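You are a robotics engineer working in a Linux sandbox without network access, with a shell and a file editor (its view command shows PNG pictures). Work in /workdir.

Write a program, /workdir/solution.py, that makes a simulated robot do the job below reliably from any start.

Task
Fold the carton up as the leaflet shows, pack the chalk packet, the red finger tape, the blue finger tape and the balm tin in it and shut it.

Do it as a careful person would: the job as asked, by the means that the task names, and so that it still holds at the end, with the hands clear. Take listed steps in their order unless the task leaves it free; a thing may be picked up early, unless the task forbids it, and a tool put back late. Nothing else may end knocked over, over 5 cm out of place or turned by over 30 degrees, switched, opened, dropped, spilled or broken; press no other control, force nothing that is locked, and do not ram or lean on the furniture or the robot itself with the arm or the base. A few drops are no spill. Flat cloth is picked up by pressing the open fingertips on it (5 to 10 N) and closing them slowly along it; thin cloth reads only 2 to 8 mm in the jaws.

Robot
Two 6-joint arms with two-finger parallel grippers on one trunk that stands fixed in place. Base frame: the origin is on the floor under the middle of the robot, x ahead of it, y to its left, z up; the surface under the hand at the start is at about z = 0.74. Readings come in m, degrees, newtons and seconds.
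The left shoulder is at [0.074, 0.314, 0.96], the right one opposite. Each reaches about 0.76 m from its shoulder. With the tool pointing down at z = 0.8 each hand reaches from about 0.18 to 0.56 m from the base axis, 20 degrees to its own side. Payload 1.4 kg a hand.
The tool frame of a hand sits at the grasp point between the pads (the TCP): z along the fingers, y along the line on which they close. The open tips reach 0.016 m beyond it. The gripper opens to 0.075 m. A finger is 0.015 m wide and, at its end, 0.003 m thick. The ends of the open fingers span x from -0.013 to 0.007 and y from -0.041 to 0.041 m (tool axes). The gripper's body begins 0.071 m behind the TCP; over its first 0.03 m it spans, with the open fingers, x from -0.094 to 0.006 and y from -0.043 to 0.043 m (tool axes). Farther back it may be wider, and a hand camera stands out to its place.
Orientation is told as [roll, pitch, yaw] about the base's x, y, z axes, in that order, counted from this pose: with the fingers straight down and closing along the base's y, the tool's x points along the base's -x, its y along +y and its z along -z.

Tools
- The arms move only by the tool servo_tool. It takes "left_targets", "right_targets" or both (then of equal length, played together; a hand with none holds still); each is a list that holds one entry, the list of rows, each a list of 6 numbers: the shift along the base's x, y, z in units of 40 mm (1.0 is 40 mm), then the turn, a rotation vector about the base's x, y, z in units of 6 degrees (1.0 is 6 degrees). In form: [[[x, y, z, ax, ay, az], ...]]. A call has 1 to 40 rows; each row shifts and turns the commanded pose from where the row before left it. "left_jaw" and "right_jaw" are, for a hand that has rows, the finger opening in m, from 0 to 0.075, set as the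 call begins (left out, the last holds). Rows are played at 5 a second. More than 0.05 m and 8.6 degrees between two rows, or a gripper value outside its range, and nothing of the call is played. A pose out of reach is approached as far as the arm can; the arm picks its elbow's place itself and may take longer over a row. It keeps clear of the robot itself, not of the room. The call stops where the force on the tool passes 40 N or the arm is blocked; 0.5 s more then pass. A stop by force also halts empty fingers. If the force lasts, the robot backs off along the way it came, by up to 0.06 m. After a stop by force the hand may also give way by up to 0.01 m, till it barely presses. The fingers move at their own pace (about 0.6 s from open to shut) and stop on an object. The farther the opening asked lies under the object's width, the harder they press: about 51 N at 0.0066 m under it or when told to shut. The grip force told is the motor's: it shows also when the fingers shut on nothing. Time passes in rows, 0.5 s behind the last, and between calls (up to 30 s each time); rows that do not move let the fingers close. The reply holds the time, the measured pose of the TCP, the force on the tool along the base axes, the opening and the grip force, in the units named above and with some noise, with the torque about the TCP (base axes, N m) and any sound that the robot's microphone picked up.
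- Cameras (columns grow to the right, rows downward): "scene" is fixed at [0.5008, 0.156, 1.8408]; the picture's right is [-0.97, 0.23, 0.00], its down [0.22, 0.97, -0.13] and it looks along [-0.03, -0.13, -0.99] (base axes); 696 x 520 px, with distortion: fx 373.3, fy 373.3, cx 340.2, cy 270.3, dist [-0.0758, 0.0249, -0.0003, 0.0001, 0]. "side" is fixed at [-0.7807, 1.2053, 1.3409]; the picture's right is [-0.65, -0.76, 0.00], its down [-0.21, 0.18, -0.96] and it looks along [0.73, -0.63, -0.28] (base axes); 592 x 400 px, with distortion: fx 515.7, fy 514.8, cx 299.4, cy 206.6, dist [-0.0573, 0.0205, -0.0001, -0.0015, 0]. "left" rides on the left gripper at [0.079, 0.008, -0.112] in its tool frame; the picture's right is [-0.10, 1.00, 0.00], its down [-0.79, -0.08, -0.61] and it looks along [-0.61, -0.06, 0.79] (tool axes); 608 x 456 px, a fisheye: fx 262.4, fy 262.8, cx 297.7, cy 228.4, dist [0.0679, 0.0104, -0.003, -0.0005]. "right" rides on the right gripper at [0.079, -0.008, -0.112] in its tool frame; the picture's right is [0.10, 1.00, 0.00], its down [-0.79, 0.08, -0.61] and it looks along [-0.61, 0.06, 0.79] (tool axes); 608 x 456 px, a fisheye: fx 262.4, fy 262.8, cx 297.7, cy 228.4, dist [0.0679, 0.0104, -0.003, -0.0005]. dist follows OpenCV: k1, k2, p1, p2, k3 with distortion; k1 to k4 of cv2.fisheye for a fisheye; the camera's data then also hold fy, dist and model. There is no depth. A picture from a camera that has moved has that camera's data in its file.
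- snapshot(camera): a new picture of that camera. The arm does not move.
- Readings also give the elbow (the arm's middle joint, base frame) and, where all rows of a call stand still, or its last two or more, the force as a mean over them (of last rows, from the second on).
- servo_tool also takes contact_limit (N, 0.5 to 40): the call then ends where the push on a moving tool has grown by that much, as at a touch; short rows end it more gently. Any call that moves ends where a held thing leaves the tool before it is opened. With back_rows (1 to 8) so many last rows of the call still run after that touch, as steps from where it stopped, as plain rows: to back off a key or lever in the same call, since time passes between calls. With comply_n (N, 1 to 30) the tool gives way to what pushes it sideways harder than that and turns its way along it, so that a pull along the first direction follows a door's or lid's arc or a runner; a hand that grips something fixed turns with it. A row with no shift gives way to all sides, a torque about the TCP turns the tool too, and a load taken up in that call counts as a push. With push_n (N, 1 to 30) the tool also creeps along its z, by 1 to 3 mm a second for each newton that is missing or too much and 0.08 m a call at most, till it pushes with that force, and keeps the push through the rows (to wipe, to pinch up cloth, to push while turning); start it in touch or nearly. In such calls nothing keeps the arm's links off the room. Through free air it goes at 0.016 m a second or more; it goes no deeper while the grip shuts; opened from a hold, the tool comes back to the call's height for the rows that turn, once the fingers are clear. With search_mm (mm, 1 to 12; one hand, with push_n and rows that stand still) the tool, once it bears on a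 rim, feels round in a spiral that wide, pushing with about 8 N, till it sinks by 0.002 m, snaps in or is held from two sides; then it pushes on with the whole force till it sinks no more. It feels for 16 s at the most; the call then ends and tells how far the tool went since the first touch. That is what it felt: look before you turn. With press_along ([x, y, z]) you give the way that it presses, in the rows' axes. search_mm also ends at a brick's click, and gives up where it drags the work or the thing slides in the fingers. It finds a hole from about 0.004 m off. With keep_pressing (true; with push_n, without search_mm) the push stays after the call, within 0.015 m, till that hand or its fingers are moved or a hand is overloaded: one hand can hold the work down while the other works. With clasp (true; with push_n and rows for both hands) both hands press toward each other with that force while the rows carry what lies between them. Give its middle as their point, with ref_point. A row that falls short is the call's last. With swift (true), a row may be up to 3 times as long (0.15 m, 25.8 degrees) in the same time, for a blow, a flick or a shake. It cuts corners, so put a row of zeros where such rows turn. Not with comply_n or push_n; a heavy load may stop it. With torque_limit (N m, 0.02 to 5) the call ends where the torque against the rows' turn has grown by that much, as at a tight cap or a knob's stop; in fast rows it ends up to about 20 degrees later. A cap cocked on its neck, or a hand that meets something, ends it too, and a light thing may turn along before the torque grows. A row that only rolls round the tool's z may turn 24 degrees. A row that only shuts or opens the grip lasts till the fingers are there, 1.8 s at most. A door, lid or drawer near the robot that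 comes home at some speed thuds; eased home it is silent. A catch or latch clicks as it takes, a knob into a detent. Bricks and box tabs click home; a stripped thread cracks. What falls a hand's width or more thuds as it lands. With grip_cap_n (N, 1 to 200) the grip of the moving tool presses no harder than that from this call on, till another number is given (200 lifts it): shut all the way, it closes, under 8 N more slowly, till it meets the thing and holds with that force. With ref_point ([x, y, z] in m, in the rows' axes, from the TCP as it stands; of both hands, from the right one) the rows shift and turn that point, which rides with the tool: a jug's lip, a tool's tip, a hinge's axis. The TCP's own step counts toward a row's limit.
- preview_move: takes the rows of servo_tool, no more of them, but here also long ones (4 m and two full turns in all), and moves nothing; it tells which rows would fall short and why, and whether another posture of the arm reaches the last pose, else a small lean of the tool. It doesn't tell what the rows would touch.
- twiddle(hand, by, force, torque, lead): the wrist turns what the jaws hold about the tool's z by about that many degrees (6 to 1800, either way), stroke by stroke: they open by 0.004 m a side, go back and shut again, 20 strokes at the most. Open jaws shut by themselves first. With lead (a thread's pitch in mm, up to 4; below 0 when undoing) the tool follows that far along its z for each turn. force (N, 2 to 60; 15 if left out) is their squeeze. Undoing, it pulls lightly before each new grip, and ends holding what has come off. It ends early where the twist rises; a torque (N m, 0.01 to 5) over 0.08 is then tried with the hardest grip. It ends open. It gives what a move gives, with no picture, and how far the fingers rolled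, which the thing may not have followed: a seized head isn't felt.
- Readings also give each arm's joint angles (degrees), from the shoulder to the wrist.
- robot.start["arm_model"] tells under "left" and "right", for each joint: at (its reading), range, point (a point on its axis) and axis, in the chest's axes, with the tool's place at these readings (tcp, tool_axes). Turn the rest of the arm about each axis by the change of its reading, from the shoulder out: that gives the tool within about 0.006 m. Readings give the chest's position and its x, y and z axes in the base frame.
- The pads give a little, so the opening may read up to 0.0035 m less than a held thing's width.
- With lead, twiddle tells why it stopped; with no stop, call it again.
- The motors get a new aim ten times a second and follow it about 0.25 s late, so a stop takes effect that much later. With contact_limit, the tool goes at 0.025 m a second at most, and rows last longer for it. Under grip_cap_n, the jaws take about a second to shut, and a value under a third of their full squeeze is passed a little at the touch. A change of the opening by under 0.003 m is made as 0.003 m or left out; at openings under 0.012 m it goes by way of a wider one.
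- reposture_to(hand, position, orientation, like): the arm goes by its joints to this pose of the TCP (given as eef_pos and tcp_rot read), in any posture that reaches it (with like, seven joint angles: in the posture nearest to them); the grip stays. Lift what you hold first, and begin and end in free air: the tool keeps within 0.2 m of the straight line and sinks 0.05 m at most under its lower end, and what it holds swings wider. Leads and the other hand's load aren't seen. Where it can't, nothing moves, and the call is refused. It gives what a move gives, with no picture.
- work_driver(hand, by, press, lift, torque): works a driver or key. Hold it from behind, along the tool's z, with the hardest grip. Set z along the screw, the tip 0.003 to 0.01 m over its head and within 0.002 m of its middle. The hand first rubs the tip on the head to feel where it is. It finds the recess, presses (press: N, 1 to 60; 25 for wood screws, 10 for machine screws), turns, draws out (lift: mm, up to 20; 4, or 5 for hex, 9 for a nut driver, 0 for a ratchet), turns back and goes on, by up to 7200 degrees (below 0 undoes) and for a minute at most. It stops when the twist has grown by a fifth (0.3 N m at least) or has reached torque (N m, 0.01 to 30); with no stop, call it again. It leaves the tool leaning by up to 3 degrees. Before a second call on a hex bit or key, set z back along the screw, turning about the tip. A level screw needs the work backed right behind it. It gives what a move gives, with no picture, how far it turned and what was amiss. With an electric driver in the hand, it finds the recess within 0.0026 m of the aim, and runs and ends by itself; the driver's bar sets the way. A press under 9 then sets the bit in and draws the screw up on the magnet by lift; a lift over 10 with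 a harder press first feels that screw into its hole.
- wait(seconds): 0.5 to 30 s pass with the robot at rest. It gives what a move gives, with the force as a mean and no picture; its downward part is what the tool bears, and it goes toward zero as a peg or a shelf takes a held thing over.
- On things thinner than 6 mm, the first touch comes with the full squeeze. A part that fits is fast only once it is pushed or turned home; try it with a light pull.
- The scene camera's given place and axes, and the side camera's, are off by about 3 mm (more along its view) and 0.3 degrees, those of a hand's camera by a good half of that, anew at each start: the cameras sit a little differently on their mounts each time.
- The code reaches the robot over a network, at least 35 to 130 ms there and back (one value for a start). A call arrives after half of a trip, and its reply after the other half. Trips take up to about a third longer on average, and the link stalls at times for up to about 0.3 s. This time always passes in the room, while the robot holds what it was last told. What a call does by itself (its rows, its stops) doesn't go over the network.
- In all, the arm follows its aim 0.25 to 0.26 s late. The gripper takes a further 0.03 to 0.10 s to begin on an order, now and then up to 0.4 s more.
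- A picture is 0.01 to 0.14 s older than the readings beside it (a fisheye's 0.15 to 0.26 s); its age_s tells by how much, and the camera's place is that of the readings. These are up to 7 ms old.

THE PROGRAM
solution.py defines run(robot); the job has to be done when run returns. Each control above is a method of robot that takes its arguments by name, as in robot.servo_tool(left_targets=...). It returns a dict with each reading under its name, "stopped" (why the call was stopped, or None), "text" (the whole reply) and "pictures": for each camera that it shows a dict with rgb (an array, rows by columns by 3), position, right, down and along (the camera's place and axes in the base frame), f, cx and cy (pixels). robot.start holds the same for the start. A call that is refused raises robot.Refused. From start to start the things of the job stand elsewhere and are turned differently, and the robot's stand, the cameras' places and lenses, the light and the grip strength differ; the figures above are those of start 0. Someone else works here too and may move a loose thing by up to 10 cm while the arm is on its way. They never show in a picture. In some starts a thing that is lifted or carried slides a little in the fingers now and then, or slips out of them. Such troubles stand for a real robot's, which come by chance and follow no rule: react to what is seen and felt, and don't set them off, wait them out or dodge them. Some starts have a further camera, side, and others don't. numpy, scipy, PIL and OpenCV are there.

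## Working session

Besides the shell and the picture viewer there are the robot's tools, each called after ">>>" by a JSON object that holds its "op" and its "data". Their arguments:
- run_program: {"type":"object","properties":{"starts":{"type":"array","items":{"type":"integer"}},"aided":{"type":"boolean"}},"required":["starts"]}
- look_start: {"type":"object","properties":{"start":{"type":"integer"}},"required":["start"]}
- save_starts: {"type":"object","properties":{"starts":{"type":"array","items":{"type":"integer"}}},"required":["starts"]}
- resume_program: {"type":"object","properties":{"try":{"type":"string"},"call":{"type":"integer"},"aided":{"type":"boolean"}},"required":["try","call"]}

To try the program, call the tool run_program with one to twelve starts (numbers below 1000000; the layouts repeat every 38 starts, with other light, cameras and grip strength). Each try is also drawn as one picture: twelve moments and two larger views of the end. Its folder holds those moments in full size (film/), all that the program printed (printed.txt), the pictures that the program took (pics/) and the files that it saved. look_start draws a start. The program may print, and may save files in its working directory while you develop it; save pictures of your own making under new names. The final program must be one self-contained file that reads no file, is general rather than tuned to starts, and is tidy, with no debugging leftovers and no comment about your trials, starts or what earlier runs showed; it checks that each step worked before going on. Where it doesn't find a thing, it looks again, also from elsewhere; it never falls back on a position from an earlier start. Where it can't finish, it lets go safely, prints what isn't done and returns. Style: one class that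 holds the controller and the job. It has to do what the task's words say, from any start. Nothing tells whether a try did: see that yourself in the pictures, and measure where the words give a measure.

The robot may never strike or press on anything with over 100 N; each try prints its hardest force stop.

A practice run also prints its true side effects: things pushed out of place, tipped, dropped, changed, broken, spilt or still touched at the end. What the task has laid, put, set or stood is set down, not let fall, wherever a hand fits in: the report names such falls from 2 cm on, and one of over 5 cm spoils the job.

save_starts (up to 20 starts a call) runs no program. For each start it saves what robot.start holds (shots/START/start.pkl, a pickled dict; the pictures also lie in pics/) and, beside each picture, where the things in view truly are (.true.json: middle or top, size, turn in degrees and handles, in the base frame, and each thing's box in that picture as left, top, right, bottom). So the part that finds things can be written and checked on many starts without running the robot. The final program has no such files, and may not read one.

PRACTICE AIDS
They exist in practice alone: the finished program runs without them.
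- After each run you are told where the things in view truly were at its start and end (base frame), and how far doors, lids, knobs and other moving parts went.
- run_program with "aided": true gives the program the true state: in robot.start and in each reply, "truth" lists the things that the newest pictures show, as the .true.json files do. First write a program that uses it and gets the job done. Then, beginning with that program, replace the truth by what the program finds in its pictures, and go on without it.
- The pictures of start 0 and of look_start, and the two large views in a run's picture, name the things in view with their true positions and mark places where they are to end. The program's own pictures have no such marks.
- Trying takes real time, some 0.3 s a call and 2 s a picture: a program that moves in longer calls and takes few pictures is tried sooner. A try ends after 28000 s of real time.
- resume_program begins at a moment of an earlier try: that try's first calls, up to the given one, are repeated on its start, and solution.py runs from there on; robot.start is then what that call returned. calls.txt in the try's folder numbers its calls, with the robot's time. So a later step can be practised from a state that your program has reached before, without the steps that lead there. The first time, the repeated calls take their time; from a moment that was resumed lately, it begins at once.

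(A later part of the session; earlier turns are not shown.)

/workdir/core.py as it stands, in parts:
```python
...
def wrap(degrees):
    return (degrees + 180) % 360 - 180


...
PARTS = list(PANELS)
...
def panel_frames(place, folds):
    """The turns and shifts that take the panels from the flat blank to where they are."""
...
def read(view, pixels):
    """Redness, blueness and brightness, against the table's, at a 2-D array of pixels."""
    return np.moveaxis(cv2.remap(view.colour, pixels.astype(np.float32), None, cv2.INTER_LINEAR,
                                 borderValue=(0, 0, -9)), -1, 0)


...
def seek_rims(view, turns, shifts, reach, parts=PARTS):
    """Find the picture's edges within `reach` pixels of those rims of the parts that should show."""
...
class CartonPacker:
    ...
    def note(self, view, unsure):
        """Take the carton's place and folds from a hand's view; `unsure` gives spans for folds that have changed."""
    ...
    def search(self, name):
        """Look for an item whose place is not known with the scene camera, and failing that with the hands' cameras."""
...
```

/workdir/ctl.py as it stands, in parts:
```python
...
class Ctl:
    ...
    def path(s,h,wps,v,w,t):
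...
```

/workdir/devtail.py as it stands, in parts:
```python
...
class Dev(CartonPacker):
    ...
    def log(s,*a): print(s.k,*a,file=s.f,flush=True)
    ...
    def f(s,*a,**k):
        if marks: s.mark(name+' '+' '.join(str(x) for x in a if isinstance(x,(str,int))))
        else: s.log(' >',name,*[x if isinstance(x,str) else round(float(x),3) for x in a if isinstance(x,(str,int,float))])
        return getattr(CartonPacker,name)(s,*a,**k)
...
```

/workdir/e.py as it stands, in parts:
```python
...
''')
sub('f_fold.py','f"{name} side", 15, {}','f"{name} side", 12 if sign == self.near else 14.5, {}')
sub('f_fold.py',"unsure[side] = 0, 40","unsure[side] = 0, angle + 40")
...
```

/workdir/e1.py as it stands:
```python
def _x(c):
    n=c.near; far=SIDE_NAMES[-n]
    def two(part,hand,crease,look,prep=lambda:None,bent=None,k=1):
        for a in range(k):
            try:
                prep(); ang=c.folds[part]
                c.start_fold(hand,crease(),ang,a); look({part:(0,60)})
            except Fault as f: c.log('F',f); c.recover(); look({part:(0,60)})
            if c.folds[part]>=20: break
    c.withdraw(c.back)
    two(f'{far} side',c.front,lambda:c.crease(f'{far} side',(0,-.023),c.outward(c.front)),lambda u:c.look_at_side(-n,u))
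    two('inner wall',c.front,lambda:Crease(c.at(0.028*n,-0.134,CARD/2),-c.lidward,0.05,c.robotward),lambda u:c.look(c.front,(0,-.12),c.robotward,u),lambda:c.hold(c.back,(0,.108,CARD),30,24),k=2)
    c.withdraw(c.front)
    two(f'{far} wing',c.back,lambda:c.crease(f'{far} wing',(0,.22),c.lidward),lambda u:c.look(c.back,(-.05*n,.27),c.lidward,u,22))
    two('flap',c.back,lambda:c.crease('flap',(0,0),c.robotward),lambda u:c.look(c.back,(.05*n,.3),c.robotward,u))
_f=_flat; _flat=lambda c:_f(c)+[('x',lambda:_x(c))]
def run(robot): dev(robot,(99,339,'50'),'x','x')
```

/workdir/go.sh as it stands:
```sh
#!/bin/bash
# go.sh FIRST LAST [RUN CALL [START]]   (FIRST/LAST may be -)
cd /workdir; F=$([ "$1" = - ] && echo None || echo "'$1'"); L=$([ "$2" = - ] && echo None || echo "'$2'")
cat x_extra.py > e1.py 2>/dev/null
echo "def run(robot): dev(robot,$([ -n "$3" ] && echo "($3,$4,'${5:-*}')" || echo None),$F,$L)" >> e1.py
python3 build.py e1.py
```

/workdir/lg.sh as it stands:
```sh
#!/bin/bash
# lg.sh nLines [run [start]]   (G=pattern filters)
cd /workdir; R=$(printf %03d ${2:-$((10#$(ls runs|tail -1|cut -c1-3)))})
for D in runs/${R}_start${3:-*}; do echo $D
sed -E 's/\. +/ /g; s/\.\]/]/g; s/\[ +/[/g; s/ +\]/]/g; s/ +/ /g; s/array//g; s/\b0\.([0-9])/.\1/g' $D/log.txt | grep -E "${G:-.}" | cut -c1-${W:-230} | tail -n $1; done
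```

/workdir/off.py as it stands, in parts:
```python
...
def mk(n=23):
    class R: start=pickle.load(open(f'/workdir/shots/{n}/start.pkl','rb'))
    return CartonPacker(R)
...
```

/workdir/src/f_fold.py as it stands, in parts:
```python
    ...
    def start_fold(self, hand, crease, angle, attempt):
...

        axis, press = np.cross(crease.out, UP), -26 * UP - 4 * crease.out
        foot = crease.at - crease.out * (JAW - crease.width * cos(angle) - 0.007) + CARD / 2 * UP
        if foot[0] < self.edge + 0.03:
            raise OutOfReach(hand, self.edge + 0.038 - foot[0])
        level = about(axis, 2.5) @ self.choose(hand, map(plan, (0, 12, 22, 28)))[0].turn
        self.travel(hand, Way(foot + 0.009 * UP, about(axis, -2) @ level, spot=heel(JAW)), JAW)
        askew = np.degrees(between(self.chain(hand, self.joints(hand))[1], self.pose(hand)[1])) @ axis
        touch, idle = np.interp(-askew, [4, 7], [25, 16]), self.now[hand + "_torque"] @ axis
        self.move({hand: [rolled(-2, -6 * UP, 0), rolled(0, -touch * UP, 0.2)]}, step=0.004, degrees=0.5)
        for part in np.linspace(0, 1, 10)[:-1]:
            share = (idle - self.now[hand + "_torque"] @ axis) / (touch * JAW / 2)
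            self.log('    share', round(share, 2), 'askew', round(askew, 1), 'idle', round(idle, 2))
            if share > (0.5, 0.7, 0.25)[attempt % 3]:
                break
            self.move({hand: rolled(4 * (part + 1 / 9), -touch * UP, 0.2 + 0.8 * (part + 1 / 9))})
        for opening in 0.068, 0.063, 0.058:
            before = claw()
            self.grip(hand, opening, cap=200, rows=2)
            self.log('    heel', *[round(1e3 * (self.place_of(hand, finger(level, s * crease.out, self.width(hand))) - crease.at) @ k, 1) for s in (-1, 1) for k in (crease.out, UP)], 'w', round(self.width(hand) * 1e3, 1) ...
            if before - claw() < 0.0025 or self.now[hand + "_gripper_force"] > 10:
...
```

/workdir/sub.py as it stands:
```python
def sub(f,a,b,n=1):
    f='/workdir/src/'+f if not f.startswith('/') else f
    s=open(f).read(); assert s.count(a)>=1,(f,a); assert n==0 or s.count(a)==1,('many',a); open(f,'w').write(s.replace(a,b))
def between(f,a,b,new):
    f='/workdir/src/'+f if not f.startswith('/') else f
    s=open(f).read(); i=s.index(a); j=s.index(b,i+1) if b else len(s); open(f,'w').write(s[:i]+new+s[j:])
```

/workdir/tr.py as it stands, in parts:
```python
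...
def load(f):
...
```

```bash
cd /workdir && cat > ed.py <<'EOF'
from sub import *
import re
s=open('src/f_fold.py').read()
s=''.join(l for l in s.splitlines(True) if 'self.log(' not in l)
open('src/f_fold.py','w').write(s)
sub('f_fold.py',"np.interp(-askew, [4, 7], [25, 16])","np.interp(abs(askew), [3, 6], [25, 16])")
EOF
python3 ed.py; ./go.sh x x 99 339 50; cat src/c_arm.py; cat dev.py | head -120
```

```text
    # ------------------------------------------------------------------ the arms

    def make_arm(self, hand):
        start = self.robot.start
        model = start["arm_model"][hand]
        origin, chest = np.array(start["chest position"]), np.array(start["chest axes"]).T
        return SimpleNamespace(
            zero=np.radians(model["at"])[JOINTS], limits=np.radians(model["range"])[JOINTS],
            points=np.array(model["point"])[JOINTS] @ chest.T + origin,
            axes=np.array([unit(chest @ model["axis"][j]) for j in JOINTS]),
            tcp=chest @ model["tcp"] + origin, turn=square(chest @ np.array(model["tool_axes"]).T),
            error=np.zeros(len(ARM_ERROR)), droop=np.zeros(6), post=None)

    def chain(self, hand, q):
        """By the told model: TCP, tool axes, Jacobian, and the joints' places and axes."""
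        arm = self.arms[hand]
        turn, shift, points, axes = np.eye(3), np.zeros(3), [], []
        for point, axis, step in zip(arm.points, arm.axes, spin(arm.axes * (q - arm.zero)[:, None])):
            points.append(turn @ point + shift)
            axes.append(turn @ axis)
            shift = shift + turn @ (point - step @ point)
            turn = turn @ step
        tcp, points, axes = turn @ arm.tcp + shift, np.array(points), np.array(axes)
        return tcp, turn @ arm.turn, np.vstack([np.cross(axes, tcp - points).T, axes.T]), points, axes

    def true_pose(self, hand, q, error=None):
        """Where the tool truly is when the joints read q."""
        e = self.arms[hand].error if error is None else error
        tcp, turn, _, points, axes = self.chain(hand, q)
        centres = np.vstack([(points[1:4] + points[2:5]) / 2, points[4], tcp + turn @ [-0.044, 0, -0.1]])
        mass = np.cumsum(LINK_MASS[::-1])[::-1]
        moment = np.cumsum((centres * LINK_MASS[:, None])[::-1], 0)[::-1] - mass[:, None] * points[1:]
        weight = (axes[1:] * np.cross(moment, -9.81 * UP)).sum(1)[:4] - [9, 5, 0.5, 0]
        tcp, turn, _, points, _ = self.chain(hand, q + e[:6] + np.r_[0, e[6:10] * weight, 0])
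        tcp = tcp + e[15:17] @ (points[2:4] - points[1:3])
        tilt = spin(np.r_[e[13:15], 0])
        return points[0] + tilt @ (tcp - points[0]) + e[10:13] - self.arms[hand].bias @ e[:6], tilt @ turn

    def elbow(self, hand, q):
        """The elbow's bend as it is read, or as it truly is if that is less."""
        arm = self.arms[hand]
        shoulder, joint, wrist = self.chain(hand, q + arm.error[:6])[3][1:4]
        upper, fore = np.linalg.norm([joint - shoulder, wrist - joint], axis=1)
        spans = np.linalg.norm([wrist - shoulder, wrist - shoulder - arm.bias @ arm.error[:6]], axis=1)
        read, true = np.arccos(np.clip((spans ** 2 - upper ** 2 - fore ** 2) / (2 * upper * fore), -1, 1))
        return q[2] + min(0, true - read)

    def solve(self, hand, tcp, turn, q):
        """The joint readings near q that truly give this pose, or None if it is out of reach."""
        limits = self.arms[hand].limits
        for _ in range(50):
            here, axes = self.true_pose(hand, q)
            miss = np.r_[tcp - here, 0.2 * between(axes, turn)]
            if np.linalg.norm(miss) < 2e-4:
                return q
            jacobian = self.chain(hand, q)[2] * np.repeat([1, 0.2], 3)[:, None]
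            step = np.linalg.solve(jacobian.T @ jacobian + 1e-5 * np.eye(6), jacobian.T @ miss)
            q = np.clip(q + step * min(1, 0.4 / np.abs(step).max()), limits[:, 0] + 0.05, limits[:, 1] - 0.05)
        return None

    def posture(self, hand, way):
        """The usual, elbow-up joint angles for a point of a path, or None."""
        foot = self.arms[hand].points[0]
        heading = np.arctan2(way.at[1] - foot[1], way.at[0] - foot[0])
        first = self.arms[hand].axes[0, 2] * heading
        return self.solve(hand, way.at - way.turn @ way.spot, way.turn,
                          np.r_[first, np.radians([30, 100, 30, 90, 0])])

    def clear_of_room(self, way):
        """Whether the hand keeps off the wall and off the leaflet, which leans back from its foot."""
        points = hull(way)
        shadow = points[:, :2] - (points[:, 2:] - TABLE) * X[:2]
        return (points[:, 1].min() > self.wall + 0.005
                and np.linalg.norm(shadow[:, None] - self.leaflet[:, :2], axis=2).min(initial=1) > 0.004)

    def hindrance(self, hand, ways, elbow=40):
        """What keeps the arm from following the ways in comfort: "reach", "body", or None."""
        arm, q, rows = self.arms[hand], self.posture(hand, ways[0]), []
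        tcp, turn = self.chain(hand, arm.command)[:2]
        for way in ways:
            q = None if q is None else self.solve(hand, way.at - way.turn @ way.spot, way.turn, q)
            if q is None or self.elbow(hand, q) < np.radians(elbow) or not self.clear_of_room(way):
                return "reach"
            command = q + way.force @ self.lever(hand, q, way.spot) * (1 / STIFFNESS + FLEX)
            if np.minimum(command - arm.limits[:, 0], arm.limits[:, 1] - command).min() < np.radians(4):
                return "reach"
            to, axes = self.chain(hand, command)[:2]
            to = to - CHEST_MARGIN * X * (to[0] < 0.35)
            if (to + GRIPPER_CORNERS @ axes.T)[:, 0].min() < CHEST_FRONT:
                return "body"
            rows.append(np.r_[(to - tcp) / 0.04, np.degrees(between(turn, axes)) / 6].tolist())
            tcp, turn = to, axes
        text = self.call("preview_move", **{hand + "_targets": [rows]})["text"]
        return None if "would fall" not in text else "body" if "robot's body" in text else "reach"

    def choose(self, hand, plans, elbow=40):
        """The first of the plans (each a list of ways) that suits the arm."""
        hindrances = []
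        for ways in plans:
            hindrances.append(self.hindrance(hand, ways, elbow))
            if not hindrances[-1]:
                return ways
        raise OutOfReach(hand, 0.016 if "body" in hindrances else -0.016)

    def joints(self, hand):
        """The joint readings, sharpened by the finer reading of the tool's pose."""
        q = np.radians(self.now[hand + "_joint angles"])[JOINTS]
        tcp, turn, jacobian, _, _ = self.chain(hand, q)
        read = Rotation.from_euler("xyz", self.now[hand + "_tcp_rot"], degrees=True).as_matrix() @ DOWN
        miss = np.r_[self.now[hand + "_eef_pos"] - tcp, between(turn, read)]
        return q + np.clip(0.5 * np.linalg.lstsq(jacobian, miss, rcond=1e-2)[0], -0.002, 0.002)

    def load(self, hand):
        """The joint torques that go into pushing on something."""
        arm = self.arms[hand]
        return STIFFNESS * (arm.command - self.joints(hand) - FRICTION * arm.heading - arm.droop)

    def pose(self, hand):
        return self.true_pose(hand, self.joints(hand) - FLEX * self.load(hand))

    def place_of(self, hand, spot=TIP):
        tcp, turn = self.pose(hand)
        return tcp + turn @ spot

    def lever(self, hand, q, spot):
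        """The Jacobian of a spot of the tool."""
        _, turn, jacobian, _, _ = self.chain(hand, q + self.arms[hand].error[:6])
        return jacobian[:3] + np.cross(jacobian[3:].T, turn @ spot).T

    def push(self, hand, spot=TIP):
        """The force with which the spot pushes, told mostly by the joints with least friction."""
        weight = 1 / (FRICTION * STIFFNESS)
        lever = self.lever(hand, self.joints(hand), spot)
        return np.linalg.lstsq(lever.T * weight[:, None], self.load(hand) * weight, rcond=None)[0]

    def aim(self, hand, spot=TIP):
        """The last point of the hand's path."""
        tcp, turn = self.true_pose(hand, self.arms[hand].goal)
        return Way(tcp + turn @ spot, turn, self.arms[hand].force, spot)

    def width(self, hand):
        return self.now[hand + "_width"]

    def call(self, control, **arguments):
        try:
            reply = getattr(self.robot, control)(**arguments)
        except self.robot.Refused as refusal:
            raise Fault(f"{control} was refused: {refusal}") from refusal
        if "left_eef_pos" in reply:
            self.now = reply
        self.clicks += sum(heard.count("click") for heard in re.findall(r"heard:.*", reply["text"]))
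        return reply

    def take_over(self, hand):
        """Plan on from where the arm reads, as the robot does after a stop."""
        arm = self.arms[hand]
        arm.goal = arm.command = self.joints(hand)
        arm.heading, arm.force, arm.spot, arm.post = np.zeros(6), np.zeros(3), TIP, None

    def line(self, hand, ways, step, degrees):
        """Rows (joints, force, spot) along straight lines through the ways; joints bridge what is out of reach."""
        q, last = self.arms[hand].goal, self.aim(hand, ways[0].spot)
        rows, skipped = [np.r_[q, last.force, last.spot]], 0
        for way in ways:
            turn = between(last.turn, way.turn)
            count = int(np.ceil(max(np.linalg.norm(way.at - last.at) / step, 1e-3,
                                    np.degrees(np.linalg.norm(turn)) / degrees,
                                    np.linalg.norm(way.force - last.force) / 3)))
            for part in np.arange(1, count + 1) / count:
                at, force, spot = (last[k] + part * (way[k] - last[k]) for k in (0, 2, 3))
                axes = spin(turn * part) @ last.turn
                q = (self.posture(hand, Way(at, axes, spot=spot)) if skipped
                     else self.solve(hand, at - axes @ spot, axes, rows[-1][:6]))
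                if q is not None and self.elbow(hand, q) > STRAIGHT_ELBOW:
                    rows += list(np.linspace(rows[-1], np.r_[q, force, spot], skipped + 2)[1:])
                    skipped = 0
                elif part < 1:
                    skipped += 1
                else:
                    raise Fault(f"the {hand} hand cannot reach {at.round(3)}")
            last = way
        return rows[1:]

    def move(self, paths, step=0.02, degrees=5, jaws=None, cap=None):
        """Move one hand or both along their ways, by at most `step` and `degrees` a row."""
        self.play({hand: self.line(hand, [ways] if isinstance(ways, Way) else ways, step, degrees)
                   for hand, ways in paths.items()}, jaws, cap)

    def grip(self, hand, opening, cap=None, rows=5):
        arm = self.arms[hand]
        self.play({hand: [np.r_[arm.goal, arm.force, arm.spot]] * rows}, {hand: opening}, cap, ease=False)

    def play(self, plans, jaws=None, cap=None, ease=True):
        """Play planned rows; the command leads them by what friction, droop and the push will take."""
        commands, ends = {}, {}
        longest = max(len(plan) for plan in plans.values())
        beat = np.arange(longest + 3 if ease and longest > 1 else longest)
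        pace = np.minimum(1, np.minimum((beat + 1) / 2.5, (len(beat) - beat) / 4)) if ease else np.ones(longest)
        for hand, plan in plans.items():
            arm = self.arms[hand]
            plan = np.array([np.r_[arm.goal, arm.force, arm.spot]] + list(plan))
            along = np.cumsum(pace) / pace.sum() * (len(plan) - 1)
            plan = np.stack([np.interp(along, np.arange(len(plan)), column) for column in plan.T], 1)
            goal, heading, commands[hand] = arm.goal, arm.heading, []
            for q, force, spot in zip(plan[:, :6], plan[:, 6:9], plan[:, 9:]):
                heading, goal = np.clip(heading + (q - goal) / np.radians(0.15), -1, 1), q
                command = (q + FRICTION * heading + arm.droop
                           + force @ self.lever(hand, q, spot) * (1 / STIFFNESS + FLEX))
                commands[hand].append(np.clip(command, arm.limits[:, 0] + 0.02, arm.limits[:, 1] - 0.02))
            ends[hand] = dict(goal=goal, heading=heading, force=force, spot=spot, post=None)
        extras = {hand + "_jaw": float(np.clip(opening, 0, JAW)) for hand, opening in (jaws or {}).items()}
        self.send(commands, dict(extras, grip_cap_n=cap) if cap else extras)
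        for hand, end in ends.items():
            vars(self.arms[hand]).update(end)

    def rows(self, hand, commands):
        """The rows of servo_tool that lead through these commanded joint angles."""
        poses = [self.chain(hand, q)[:2] for q in [self.arms[hand].command, *commands]]
        return np.array([np.r_[(b[0] - a[0]) / 0.04, np.degrees(between(a[1], b[1])) / 6]
                         for a, b in zip(poses, poses[1:])])

    def send(self, commands, extras):
        """Send commanded joint angles to the robot, as many at a time as it takes."""
        hands, stops = list(commands), 0
        todo = np.array(list(commands.values()))
        while todo.shape[1]:
            rows = np.array([self.rows(hand, part) for hand, part in zip(hands, todo)])
            size = np.maximum(np.linalg.norm(rows[..., :3], axis=2) / 1.2, np.linalg.norm(rows[..., 3:], axis=2) / 1.4)
            split = size.max(0).astype(int) + 1
            count = np.searchsorted(np.cumsum(split), 40, side="right")
            rows = np.repeat(rows[:, :count] / split[:count, None], split[:count], axis=1)
            order = {hand + "_targets": [part.tolist()] for hand, part in zip(hands, rows)}
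            if np.abs(rows).max() > 1e-6 and "would fall" in self.call("preview_move", **order)["text"]:
                raise Fault("a move would fall short")
            stopped = self.call("servo_tool", **order, **extras)["stopped"]
            if not stopped:
                for hand, part in zip(hands, todo):
                    self.arms[hand].command = part[count - 1]
                todo = todo[:, count:]
                continue
            # A stop halts both arms where they are. Carry on from there if card has only slid between the
            # fingers, or if an arm that hangs askew counts as blocked although it has arrived.
            self.lost |= set(HANDS)
            stops += 1
            where = re.search(r"row (\d+) \((\w+) hand", stopped)
            if not where or stops > 4 or not re.search("held thing left|blocked", stopped):
                raise Stopped(stopped)
            todo = todo[:, np.searchsorted(np.cumsum(split), int(where[1])):]
            todo = np.array([todo[hands.index(hand)] if hand in hands else
                             np.tile(self.arms[hand].command, (todo.shape[1], 1)) for hand in HANDS])
            hands = list(HANDS)
            if "blocked" in stopped:
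                if abs(todo[hands.index(where[2]), 0] - self.joints(where[2])).max() > 4 * DEGREE:
                    raise Stopped(stopped)
                todo[hands.index(where[2]), 0] = self.joints(where[2])
            for hand in HANDS:
                self.arms[hand].command = self.joints(hand)

    def find_command(self, hand):
        """After a stop, tell the robot anew, in free air, which pose the hand is commanded to."""
        tcp, turn = self.chain(hand, self.arms[hand].command)[:2]
        angles = Rotation.from_matrix(turn @ DOWN.T).as_euler("xyz", degrees=True)
        self.call("reposture_to", hand=hand, position=tcp.tolist(), orientation=angles.tolist(),
                  like=list(self.now[hand + "_joint angles"]))
        self.lost.discard(hand)

    def lead(self, hand, steps, force, most, slack=0.006):
        """Push something along the steps, (way, direction), with whatever force it turns out to take."""
        for way, direction in steps:
            for _ in range(4):
                self.move({hand: way._replace(force=way.force + force * direction)}, step=0.01)
                lag = (way.at - self.place_of(hand, way.spot)) @ direction
                give = (direction @ self.lever(hand, self.arms[hand].goal, way.spot)) ** 2 @ (1 / STIFFNESS + FLEX)
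                spent, force = force == most, np.clip(force + 0.7 * lag / give, 0, most)
                if lag < slack or spent:
                    break
        return force
import numpy as np, cv2, json, pickle, time
from scipy.spatial.transform import Rotation as Rot
np.set_printoptions(precision=4,suppress=True,linewidth=200)
R0=np.diag([-1.,1,-1])
def rpy2R(r): return Rot.from_euler('xyz',r,degrees=True).as_matrix()@R0
def R2rpy(R): return Rot.from_matrix(R@R0).as_euler('xyz',degrees=True)
def rv(v): return Rot.from_rotvec(v).as_matrix()
def logR(R): return Rot.from_matrix(R).as_rotvec()
def Rz(d): return rv([0,0,np.radians(d)])
def Ry(d): return rv([0,np.radians(d),0])
def Rx(d): return rv([np.radians(d),0,0])
class Dev:
    def __init__(s,robot,cmd=None):
        s.r=robot; s.o=robot.start; s.cmd=cmd or {h:s.pose(h) for h in('left','right')}; s.n=0
    def pose(s,h): return np.array(s.o[h+'_eef_pos']),rpy2R(s.o[h+'_tcp_rot'])
    def rows(s,h,wps,v=0.03,w=7,n=None):
        p,R=s.cmd[h]; out=[]
        for P,Q in wps:
            P=p if P is None else np.array(P,float); Q=R if Q is None else Q
            d=P-p; a=logR(Q@R.T)
            k=n or max(1,int(np.ceil(max(np.linalg.norm(d)/v,np.degrees(np.linalg.norm(a))/w))))
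            out+= [list(np.r_[d/k/0.04,np.degrees(a)/k/6])]*k; p,R=P,Q
        s.cmd[h]=(p,R); return out
    def go(s,left=None,right=None,v=0.03,w=7,lj=None,rj=None,show=True,n=None,**kw):
        rows={}
        for h,x in(('left',left),('right',right)):
            if x is not None: rows[h]=s.rows(h,x if isinstance(x,list) else [x],v,w,n)
        N=max(len(r) for r in rows.values())
        for i in range(0,N,40):
            a=dict(kw)
            for h,r in rows.items():
                r=r+[[0]*6]*(N-len(r)); a[h+'_targets']=[[list(map(float,x)) for x in r[i:i+40]]]
            if lj is not None: a['left_jaw']=lj
            if rj is not None: a['right_jaw']=rj
            s.o=s.r.servo_tool(**a)
        if show:
            for h in rows:
                p,R=s.pose(h); print(h,'t',s.o['time'],'p',p,'err mm',((p-s.cmd[h][0])*1e3).round(1),'deg',np.degrees(logR(R@s.cmd[h][1].T)).round(1),'F',s.o[h+'_wrist_force'],'w',s.o[h+'_width'],s.o['stopped'])
        return s.o
    def snap(s,c):
        o=s.r.snapshot(camera=c); s.last=o; s.n+=1
        return o
```

>>> {"op": "resume_program", "data": {"try": "runs/099_start50", "call": 339, "aided": true}}

```text
start 50: the program ran to its end; ended at 432 s after 89 calls; force stops 0; side effects: none; picture: runs/115_start50/film.png
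truly, at the start (base frame, m): carton middle [0.467, -0.074, 0.741], turned -180.0 degrees; chalk packet middle [0.639, 0.327, 0.752], turned 112.0 degrees; carton inside top [0.467, -0.076, 0.743], turned -180.0 degrees; finger tape middle [0.451, 0.277, 0.75], turned -55.0 degrees; finger tape middle [0.547, -0.457, 0.75], turned -54.0 degrees; balm tin middle [0.687, -0.338, 0.75], turned -24.0 degrees; carton right front ear middle [0.346, 0.033, 0.741], turned to -0.0 degrees (shut 90.0, open 0.0); carton inner wall middle [0.467, 0.087, 0.741], turned to -0.0 degrees (shut 90.0, open 0.0); carton wall top middle [0.467, 0.06, 0.741], turned to -0.0 degrees (shut 90.0, open 0.0); carton front wall middle [0.467, 0.032, 0.741], turned to -0.0 degrees (shut 90.0, open 0.0); carton right side middle [0.346, -0.074, 0.741], turned to 0.0 degrees (shut 90.0, open 0.0); carton right lid wing middle [0.356, -0.285, 0.741], turned to 0.0 degrees (shut 90.0, open 0.0); carton left front ear middle [0.588, 0.033, 0.741], turned to -0.0 degrees (shut 90.0, open 0.0); carton right back ear middle [0.346, -0.18, 0.741], turned to 0.0 degrees (shut 90.0, open 0.0); carton lid flap middle [0.467, -0.378, 0.741], turned to 0.0 degrees (shut 90.0, open 0.0); carton back wall middle [0.467, -0.18, 0.741], turned to -0.0 degrees (shut 90.0, open 0.0)
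truly, at the end (base frame, m): carton middle [0.381, 0.051, 0.742], turned -180.0 degrees; chalk packet middle [0.639, 0.327, 0.752], turned 112.0 degrees; carton inside top [0.381, 0.049, 0.743], turned -180.0 degrees; finger tape middle [0.444, 0.31, 0.75], turned -50.0 degrees; finger tape middle [0.547, -0.457, 0.75], turned -54.0 degrees; balm tin middle [0.687, -0.338, 0.75], turned -24.0 degrees; carton lid flap middle [0.384, -0.253, 0.742], turned to 0.1 degrees (shut 90.0, open 0.0); carton inner wall middle [0.38, 0.212, 0.747], turned to 9.0 degrees (shut 90.0, open 0.0); carton wall top middle [0.38, 0.185, 0.742], turned to 3.7 degrees (shut 90.0, open 0.0); carton right front ear middle [0.259, 0.157, 0.742], turned to 0.0 degrees (shut 90.0, open 0.0); carton right lid wing middle [0.272, -0.16, 0.742], turned to 0.1 degrees (shut 90.0, open 0.0); carton front wall middle [0.38, 0.157, 0.742], turned to -0.0 degrees (shut 90.0, open 0.0); carton lid middle [0.383, -0.156, 0.741], turned to 0.0 degrees (shut 90.0, open 0.0); carton left front ear middle [0.5, 0.159, 0.75], turned to 0.0 degrees (shut 90.0, open 0.0); carton left lid wing middle [0.494, -0.158, 0.742], turned to 0.1 degrees (shut 90.0, open 0.0); carton right side middle [0.26, 0.05, 0.742], turned to 0.0 degrees (shut 90.0, open 0.0)
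truly, parts that move: carton right front ear turns from 90 (shut) to 0 (open) degrees: -0 at the start, -0 to -0 on the way, 0 at the end; carton inner wall turns from 90 (shut) to 0 (open) degrees: -0 at the start, -0 to 30.4 on the way, 9 at the end; carton wall top turns from 90 (shut) to 0 (open) degrees: -0 at the start, -0 to 18.7 on the way, 3.7 at the end; carton front wall turns from 90 (shut) to 0 (open) degrees: -0 at the start, -0.1 to 0.1 on the way, -0 at the end; carton right side turns from 90 (shut) to 0 (open) degrees: 0 at the start, 0 to 0 on the way, 0 at the end; carton right lid wing turns from 90 (shut) to 0 (open) degrees: 0 at the start, 0 to 0.1 on the way, 0.1 at the end; carton left front ear turns from 90 (shut) to 0 (open) degrees: -0 at the start, -0 to -0 on the way, 0 at the end; carton right back ear turns from 90 (shut) to 0 (open) degrees: 0 at the start, 0 to 0 on the way, 0 at the end
```

```bash
cd /workdir && cat l2.sh; ./l2.sh 115; cat runs/115_start50/log.txt | cut -c1-220 | head -50
```

```text
cd /workdir; W=${W:-110} ./lg.sh 80 $1 | tr '\n' '|' | sed -E 's/ askew [^|]*\|[0-9]+ share/,/g; s/\|[0-9]+ share/ s/g' | tr '|' '\n'
runs/115_start50
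341 > start_fold left .0 .0
356 !! STOP stopped in row 29 (left hand): the arm was blocked (hand on something outside); the commanded pose
356 F stopped in row 29 (left hand): the arm was blocked (hand on something outside); the commanded pose is no
356 !! FAULT Stopped('stopped in row 29 (left hand): the arm was blocked (hand on something outside); the comm
369 le [.38 .053] 180.0 q=.57 e=[.8 -0 -1] ls=24/20
376 > start_fold left .0 .0
412 sc [.377 .055] 180.1 q=.43 e=[-2.5 1.3 .1] iw=27/9
412 F the carton does not look as expected
412 !! FAULT Fault('the carton does not look as expected') [('<lambda>', 1960), ('look', 1070), ('peer', 1064)
427 sc [.378 .055] 179.9 q=.41 e=[-1.6 1.6 -.1] iw=27/9
427 EXC [('dev', 1944), ('<lambda>', 1964), ('_x', 1960), ('two', 1956), ('<lambda>', 1960), ('look', 1070), (
428 truth {'rs': 0, 'rbe': 0, 'rfe': 0, 'rw': 0, 'iw': 9, 'bw': 0, 'wt': 4, 'fw': 0, 'l': 0, 'ls': 20, 'f': 0,
341  > start_fold left 0.0 0.0
356 !! STOP stopped in row 29 (left hand): the arm was blocked (hand on something outside); the commanded pose is now the measured one
356 F stopped in row 29 (left hand): the arm was blocked (hand on something outside); the commanded pose is now the measured one
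356 !! FAULT Stopped('stopped in row 29 (left hand): the arm was blocked (hand on something outside); the commanded pose is now the measured one') [('f', 1929), ('start_fold', 1175), ('move', 653), ('play', 1909), ('play
369   le [0.38  0.053] 180.0 q=0.57 e=[ 0.8 -0.  -1. ] ls=24/20
376  > start_fold left 0.0 0.0
412   sc [0.377 0.055] 180.1 q=0.43 e=[-2.5  1.3  0.1] iw=27/9
412 F the carton does not look as expected
412 !! FAULT Fault('the carton does not look as expected') [('<lambda>', 1960), ('look', 1070), ('peer', 1064), ('note', 1875), ('note', 838)] 
427   sc [0.378 0.055] 179.9 q=0.41 e=[-1.6  1.6 -0.1] iw=27/9
427 EXC [('dev', 1944), ('<lambda>', 1964), ('_x', 1960), ('two', 1956), ('<lambda>', 1960), ('look', 1070), ('peer', 1064), ('note', 1875), ('note', 838)] Fault('the carton does not look as expected')
428 truth {'rs': 0, 'rbe': 0, 'rfe': 0, 'rw': 0, 'iw': 9, 'bw': 0, 'wt': 4, 'fw': 0, 'l': 0, 'ls': 20, 'f': 0, 'lw': 0, 'lfe': 0, 'lbe': 0}
```

```bash
cd /workdir && cat pe.py; cat vq.py; grep -n "snapshot" runs/115_start50/calls.txt | tail -6
```

```text
# draw views with the ESTIMATED state after note(): python3 pe.py RUN_startN:call ...
from tr import *
C=mk(); ims=[]
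for a in sys.argv[1:]:
    r,k=a.split(':'); f=glob.glob(f'runs/{r}/p{int(k):04d}*.pkl')[0]; v,d=load(f)
    c=C; c.place,c.folds=d['place'],dict(d['folds']); c.overview=lambda:0; c.find_carton=lambda *v:(c.place,c.folds); rec=[]
    def fit(*a):
        r=type(c).fit(c,*a); rec.append((r[2],r[0],r[1],a[0].eye,a[0].axes,len(a[4])==4 and a[4][0]==6)); return r
    c.fit=fit
    try: c.note(v,d['unsure'] or {})
    except Fault: pass
    q,place,folds,v.eye,v.axes,_=max((r for r in rec if r[-1]),key=lambda r:r[0])
    print(a,round(q,2),*[f"{''.join(w[0] for w in p.split())}={folds[p]:.0f}/{d['ang'].get(p,0):.0f}" for p in PARTS[1:]])
    ims.append(draw(v,place,folds,text=a[4:]))
sheet(ims,min(2 if len(ims)==4 else 3,len(ims)),sc=.8 if len(ims)>2 else 1)
# stats of rim agreement on saved notes: python3 vq.py GLOB...
from tr import *
import re
C=mk()
def one(f):
    v,d=load(f[:-3]+'pkl'); u=d['unsure']
    if d['tplace'] is None: return None
    log=open(os.path.dirname(f)+'/log.txt').read(); m=re.search(r'off \[(.*?)\]',log); off=np.array(m[1].split(),float)/1e3 if m else 0
    c=C; c.place,c.folds=d['place'],dict(d['folds']); c.overview=lambda:0; c.find_carton=lambda *v:(c.place,c.folds)
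    rec=[]
    def fit(*a):
        r=type(c).fit(c,*a); rec.append((r[2],r[0],r[1],a[0].eye,a[0].axes,len(a[4])==4 and a[4][0]==6)); return r
    c.fit=fit
    try: c.note(v,u); ok=True
    except Fault: ok=False
    q,place,folds,v.eye,v.axes,_=max((r for r in rec if r[-1]),key=lambda r:r[0])
    s=seek_rims(v,*panel_frames(place,folds),2)
    n=s.weight@np.maximum(s.clear,s.found); 
    seen={t['name'][7:].replace('lid flap','flap').replace('lid wing','wing') for t in d['truth'] if 'now' in t}
    e=max([abs(folds[p]-d['ang'][p]) for p in u if p in seen],default=0)
    return f[5:-4].replace('_start',':'),ok,q,n,np.linalg.norm(place[:2]-d['tplace'][:2]-off)*1e3,abs(wrap(place[2]-d['tplace'][2])),e,list(u)
if __name__=='__main__':
    from multiprocessing import Pool
    R=[r for r in Pool().map(one,sorted(sum([glob.glob(f'runs/{g}/p*.uns') for g in sys.argv[1:]],[]))) if r]
    pickle.dump(R,open('vq.pkl','wb'))
    print(len(R),'n',np.percentile([r[3] for r in R],[1,10,50]).round(),'q',np.percentile([r[2] for r in R],[1,10,50]).round(2))
    for r in R:
        if r[2]<.5 or r[4]>8 or r[5]>3 or r[6]>10: print(r[0],'' if r[1] else 'FAIL',f'q={r[2]:.2f} n={r[3]:.0f} pos={r[4]:.0f} yaw={r[5]:.0f} fold={r[6]:.0f}',*[''.join(w[0] for w in p.split()) for p in r[7]])
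408:408 412.0 s snapshot
412:412 416.1 s snapshot
417:417 420.7 s snapshot
423:423 427.8 s snapshot
427:427 431.7 s snapshot
428:428 432.2 s snapshot
```

```bash
cd /workdir; python3 pe.py 115_start50:408 115_start50:423
```

```text
115_start50:408 0.44 fw=0/-0 wt=0/4 iw=0/9 bw=0/-0 l=0/0 f=0/0 rs=0/0 rfe=0/0 rbe=0/0 rw=0/0 ls=23/20 lfe=0/0 lbe=0/0 lw=0/0
115_start50:423 0.39 fw=0/-0 wt=0/4 iw=25/9 bw=0/-0 l=0/0 f=0/0 rs=0/0 rfe=0/0 rbe=0/0 rw=0/0 ls=23/20 lfe=0/0 lbe=0/0 lw=0/0
```

View /workdir/m1.png

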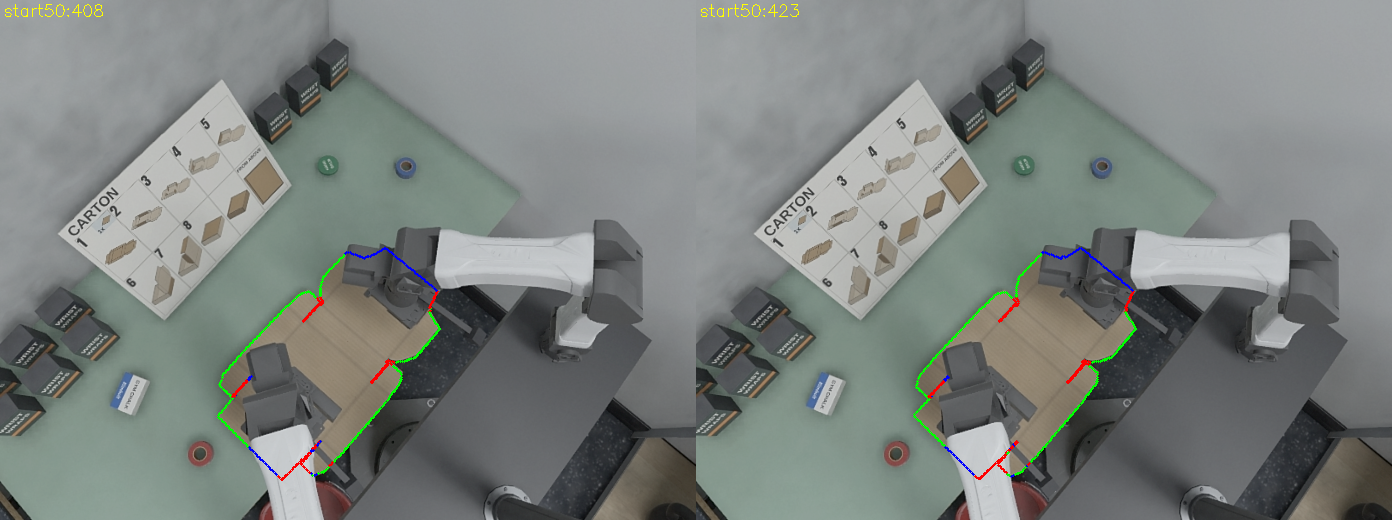

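```bash
cd /workdir && ls runs/115_start50/*.uns; python3 pe.py $(ls runs/115_start50/*.uns | tail -2 | sed -E 's#runs/(.*)/p0*([0-9]+).*#\1:\2#'); cat tr.py | head -50
```

```text
runs/115_start50/p0369le.uns
runs/115_start50/p0400le.uns
runs/115_start50/p0417le.uns
115_start50:400 0.3 fw=0/-0 wt=0/4 iw=12/9 bw=0/-0 l=0/0 f=0/0 rs=0/0 rfe=0/0 rbe=0/0 rw=0/0 ls=18/20 lfe=0/0 lbe=0/0 lw=0/0
115_start50:417 0.44 fw=0/-0 wt=0/4 iw=13/9 bw=0/-0 l=0/0 f=0/0 rs=0/0 rfe=0/0 rbe=0/0 rw=0/0 ls=20/20 lfe=0/0 lbe=0/0 lw=0/0
from off import *
import glob,time,os
def load(f):
    d=pickle.load(open(f,'rb')); rgb=cv2.imread(f[:-3]+'png')[...,::-1]
    light=np.log(cv2.GaussianBlur(rgb.astype(np.float32),(0,0),.7)+2)
    v=SimpleNamespace(**d['view']); v.colour=np.dstack([light[...,0]-light[...,1],light[...,2]-light[...,1],light.mean(2)])-d['table']; v.rgb=rgb
    if 'seed' in d or os.environ.get('NEW'):
        t=v.colour[(abs(v.colour)<[.06,.06,.8]).all(2)]; v.colour=v.colour-(np.median(t,0) if len(t)>3000 else 0)
    v.colour=v.colour.astype(np.float32)
    if not hasattr(v,'bare'): v.bare=getattr(v,'edge',0),9
    d['unsure']=pickle.load(open(f[:-3]+'uns','rb')) if os.path.exists(f[:-3]+'uns') else None
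    return v,d
def draw(v,place,folds,sc=1,text=''):
    im=np.ascontiguousarray(np.clip(255*(v.rgb[...,::-1]/255.)**.75,0,255).astype(np.uint8)); im=cv2.resize(im,None,fx=sc,fy=sc,interpolation=cv2.INTER_CUBIC)
    s=seek_rims(v,*panel_frames(place,folds),2)
    if s:
        for p,f,cl in zip(s.pixels,s.found,s.clear): cv2.circle(im,tuple(((p+.5)*sc).astype(int).tolist()),1,(0,255,0) if f>.5 else (0,0,255) if cl>.5 else (255,0,0),-1)
    cv2.putText(im,text,(3,16),0,.55,(0,255,255),1)
    return im
def sheet(ims,cols,out='m1.png',sc=1):
    H=max(i.shape[0] for i in ims);W=max(i.shape[1] for i in ims)
    ims=[cv2.copyMakeBorder(i,0,H-i.shape[0],0,W-i.shape[1],0) for i in ims]
    while len(ims)%cols: ims.append(ims[0]*0)
    cv2.imwrite(out,cv2.resize(np.vstack([np.hstack(ims[i:i+cols]) for i in range(0,len(ims),cols)]),None,fx=sc,fy=sc,interpolation=cv2.INTER_AREA))
```

View /workdir/m1.png

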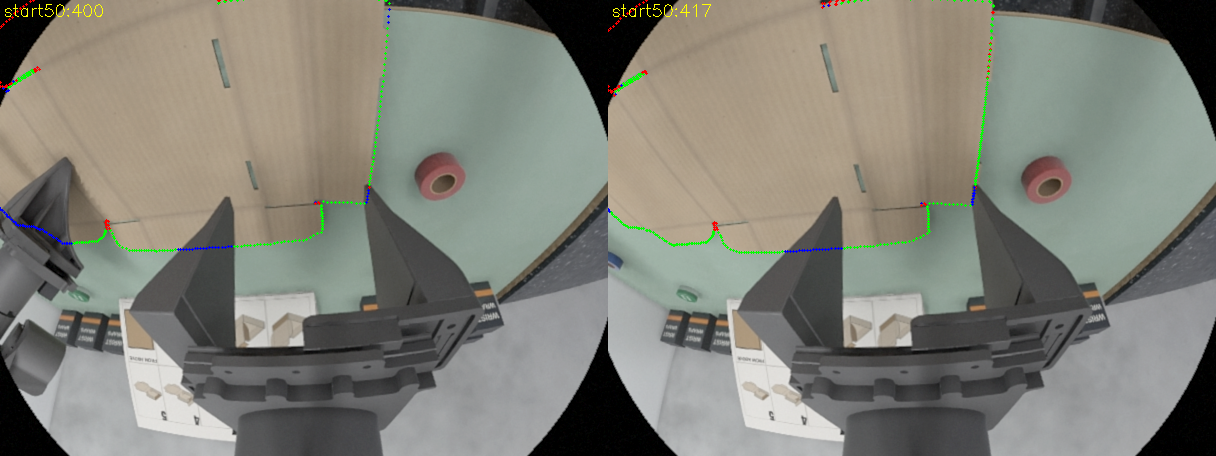

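```bash
cd /workdir && nproc; cat > vq2.py <<'EOF'
# all candidate fits of saved notes, with agree, n, shift from prior, true error
from tr import *
import re
C=mk()
def one(f):
    v,d=load(f[:-3]+'pkl'); u=d['unsure']
    if d['tplace'] is None: return None
    log=open(os.path.dirname(f)+'/log.txt').read(); m=re.search(r'off \[(.*?)\]',log); off=np.array(m[1].split(),float)/1e3 if m else 0
    c=C; c.place,c.folds=d['place'],dict(d['folds']); c.overview=lambda:0; c.find_carton=lambda *v:(c.place,c.folds)
    rec=[]
    seen={t['name'][7:].replace('lid flap','flap').replace('lid wing','wing') for t in d['truth'] if 'now' in t}
    def fit(*a):
        r=type(c).fit(c,*a)
        if len(a[4])==4 and a[4][0]==6:
            q,place,folds=r[2],r[0],r[1]
            s=seek_rims(a[0],*panel_frames(place,folds),2)
            n=s.weight@np.maximum(s.clear,s.found) if s else 0
            e=max([abs(folds[p]-d['ang'][p]) for p in u if p in seen],default=0)
            eo=max([(abs(folds[p]-d['ang'][p]),p) for p in PARTS[1:] if p in seen and p not in u],default=(0,''))
            rec.append(dict(f=f[5:-4].replace('_start',':'),q=q,n=n,dp=np.linalg.norm(place[:2]-d['place'][:2])*1e3,dy=abs(wrap(place[2]-d['place'][2])),
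              pos=np.linalg.norm(place[:2]-d['tplace'][:2]-off)*1e3,yaw=abs(wrap(place[2]-d['tplace'][2])),e=e,eo=eo,u=list(u),folds=folds,ang=d['ang']))
        return r
    c.fit=fit
    try: c.note(v,u)
    except Fault: pass
    return rec
if __name__=='__main__':
    from multiprocessing import Pool
    R=[r for r in Pool().map(one,sorted(sum([glob.glob(f'runs/{g}/p*.uns') for g in sys.argv[1:]],[]))) if r]
    pickle.dump(R,open('vq2.pkl','wb')); print(len(R))
EOF
time python3 vq2.py "099_*" "10[0-9]_*" "11[0-9]_*"; python3 - <<'EOF'
import pickle,numpy as np
R=pickle.load(open('/workdir/vq2.pkl','rb'))
for rec in R:
    for i,r in enumerate(rec):
        if i==0 and r['q']<.48 or (r['pos']>10 or r['yaw']>3) and r['q']>.25:
            print(r['f'],i,f"q={r['q']:.2f} n={r['n']:.0f} dp={r['dp']:.0f} dy={r['dy']:.1f} | pos={r['pos']:.0f} yaw={r['yaw']:.0f} e={r['e']:.0f}",*[''.join(w[0] for w in p.split()) for p in r['u']], 'best=%.2f'%max(x['q'] for x in rec))
EOF
```

```text
2
1321
099:41/p0543le 0 q=0.44 n=332 dp=2 dy=0.0 | pos=1 yaw=0 e=0 best=0.44
099:49/p0303le 0 q=0.11 n=311 dp=10 dy=0.7 | pos=21 yaw=14 e=0 best=0.70
099:49/p0488le 0 q=0.07 n=362 dp=9 dy=0.0 | pos=62 yaw=1 e=0 best=0.09
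099:49/p0934le 0 q=0.44 n=480 dp=3 dy=0.6 | pos=3 yaw=0 e=8 iw best=0.44
099:49/p0986le 0 q=0.41 n=463 dp=3 dy=0.0 | pos=4 yaw=0 e=8 iw best=0.41
099:49/p1003le 0 q=0.47 n=502 dp=3 dy=0.2 | pos=3 yaw=0 e=8 iw best=0.48
099:49/p1632ri 0 q=0.44 n=474 dp=3 dy=0.2 | pos=1 yaw=0 e=0 best=0.44
099:49/p1632ri 1 q=0.33 n=505 dp=14 dy=0.0 | pos=14 yaw=0 e=0 best=0.44
099:49/p1651ri 0 q=0.47 n=472 dp=5 dy=0.5 | pos=1 yaw=0 e=0 best=0.47
099:49/p1679ri 0 q=0.42 n=443 dp=6 dy=0.1 | pos=8 yaw=0 e=0 best=0.42
099:49/p1696ri 0 q=0.45 n=507 dp=5 dy=0.5 | pos=1 yaw=0 e=0 best=0.46
099:49/p1733ri 0 q=0.39 n=513 dp=7 dy=0.1 | pos=1 yaw=0 e=0 best=0.39
099:49/p1733ri 1 q=0.27 n=515 dp=12 dy=0.1 | pos=20 yaw=0 e=0 best=0.39
099:49/p1786ri 0 q=0.45 n=437 dp=5 dy=0.4 | pos=5 yaw=1 e=0 best=0.48
099:49/p1791ri 0 q=0.40 n=463 dp=2 dy=0.2 | pos=8 yaw=1 e=0 best=0.40
099:49/p1808ri 0 q=0.47 n=462 dp=4 dy=0.4 | pos=1 yaw=0 e=0 best=0.47
099:49/p2100le 0 q=0.31 n=349 dp=12 dy=0.3 | pos=35 yaw=1 e=3 bw l best=0.75
099:57/p1255le 0 q=0.24 n=411 dp=7 dy=1.2 | pos=39 yaw=0 e=0 best=0.72
108:46/p0372le 4 q=0.29 n=321 dp=10 dy=4.2 | pos=21 yaw=4 e=36 ls best=0.55
108:51/p0389le 4 q=0.34 n=337 dp=10 dy=2.4 | pos=12 yaw=2 e=23 ls best=0.55
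108:51/p1384ri 0 q=0.41 n=389 dp=2 dy=0.4 | pos=1 yaw=0 e=0 best=0.45
108:51/p1403ri 0 q=0.41 n=410 dp=1 dy=0.2 | pos=1 yaw=0 e=0 best=0.42
108:51/p1420ri 0 q=0.42 n=409 dp=2 dy=0.2 | pos=2 yaw=0 e=0 best=0.42
108:51/p1437ri 0 q=0.41 n=404 dp=1 dy=0.3 | pos=1 yaw=0 e=0 best=0.42
108:51/p1454ri 0 q=0.45 n=395 dp=1 dy=0.2 | pos=1 yaw=0 e=0 best=0.45
108:51/p1471ri 0 q=0.44 n=412 dp=2 dy=0.2 | pos=1 yaw=0 e=0 best=0.46
108:51/p1488ri 0 q=0.45 n=407 dp=1 dy=0.2 | pos=0 yaw=0 e=0 best=0.45
108:51/p1505ri 0 q=0.43 n=388 dp=2 dy=0.2 | pos=2 yaw=0 e=0 best=0.43
108:51/p1522ri 0 q=0.43 n=425 dp=2 dy=0.1 | pos=2 yaw=0 e=0 best=0.43
108:54/p0330le 0 q=0.13 n=295 dp=8 dy=1.0 | pos=31 yaw=9 e=0 best=0.74
108:54/p0357le 0 q=0.18 n=295 dp=4 dy=1.9 | pos=26 yaw=6 e=0 best=0.73
108:55/p1802le 0 q=0.29 n=350 dp=8 dy=0.6 | pos=33 yaw=0 e=1 bw l best=0.74
113:60/p0394le 0 q=0.46 n=325 dp=2 dy=0.0 | pos=6 yaw=0 e=2 iw best=0.46
113:60/p0418le 0 q=0.45 n=290 dp=1 dy=0.1 | pos=6 yaw=0 e=4 iw best=0.45
114:50/p0392le 0 q=0.38 n=433 dp=1 dy=0.1 | pos=3 yaw=1 e=0 iw best=0.38
114:50/p0409le 0 q=0.44 n=471 dp=4 dy=0.1 | pos=3 yaw=1 e=0 iw best=0.44
115:50/p0400le 0 q=0.30 n=404 dp=3 dy=0.6 | pos=5 yaw=1 e=3 iw best=0.30
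115:50/p0417le 0 q=0.44 n=474 dp=4 dy=0.2 | pos=3 yaw=0 e=4 iw best=0.44
real	4m54.900s
user	9m40.391s
sys	0m2.242s
```

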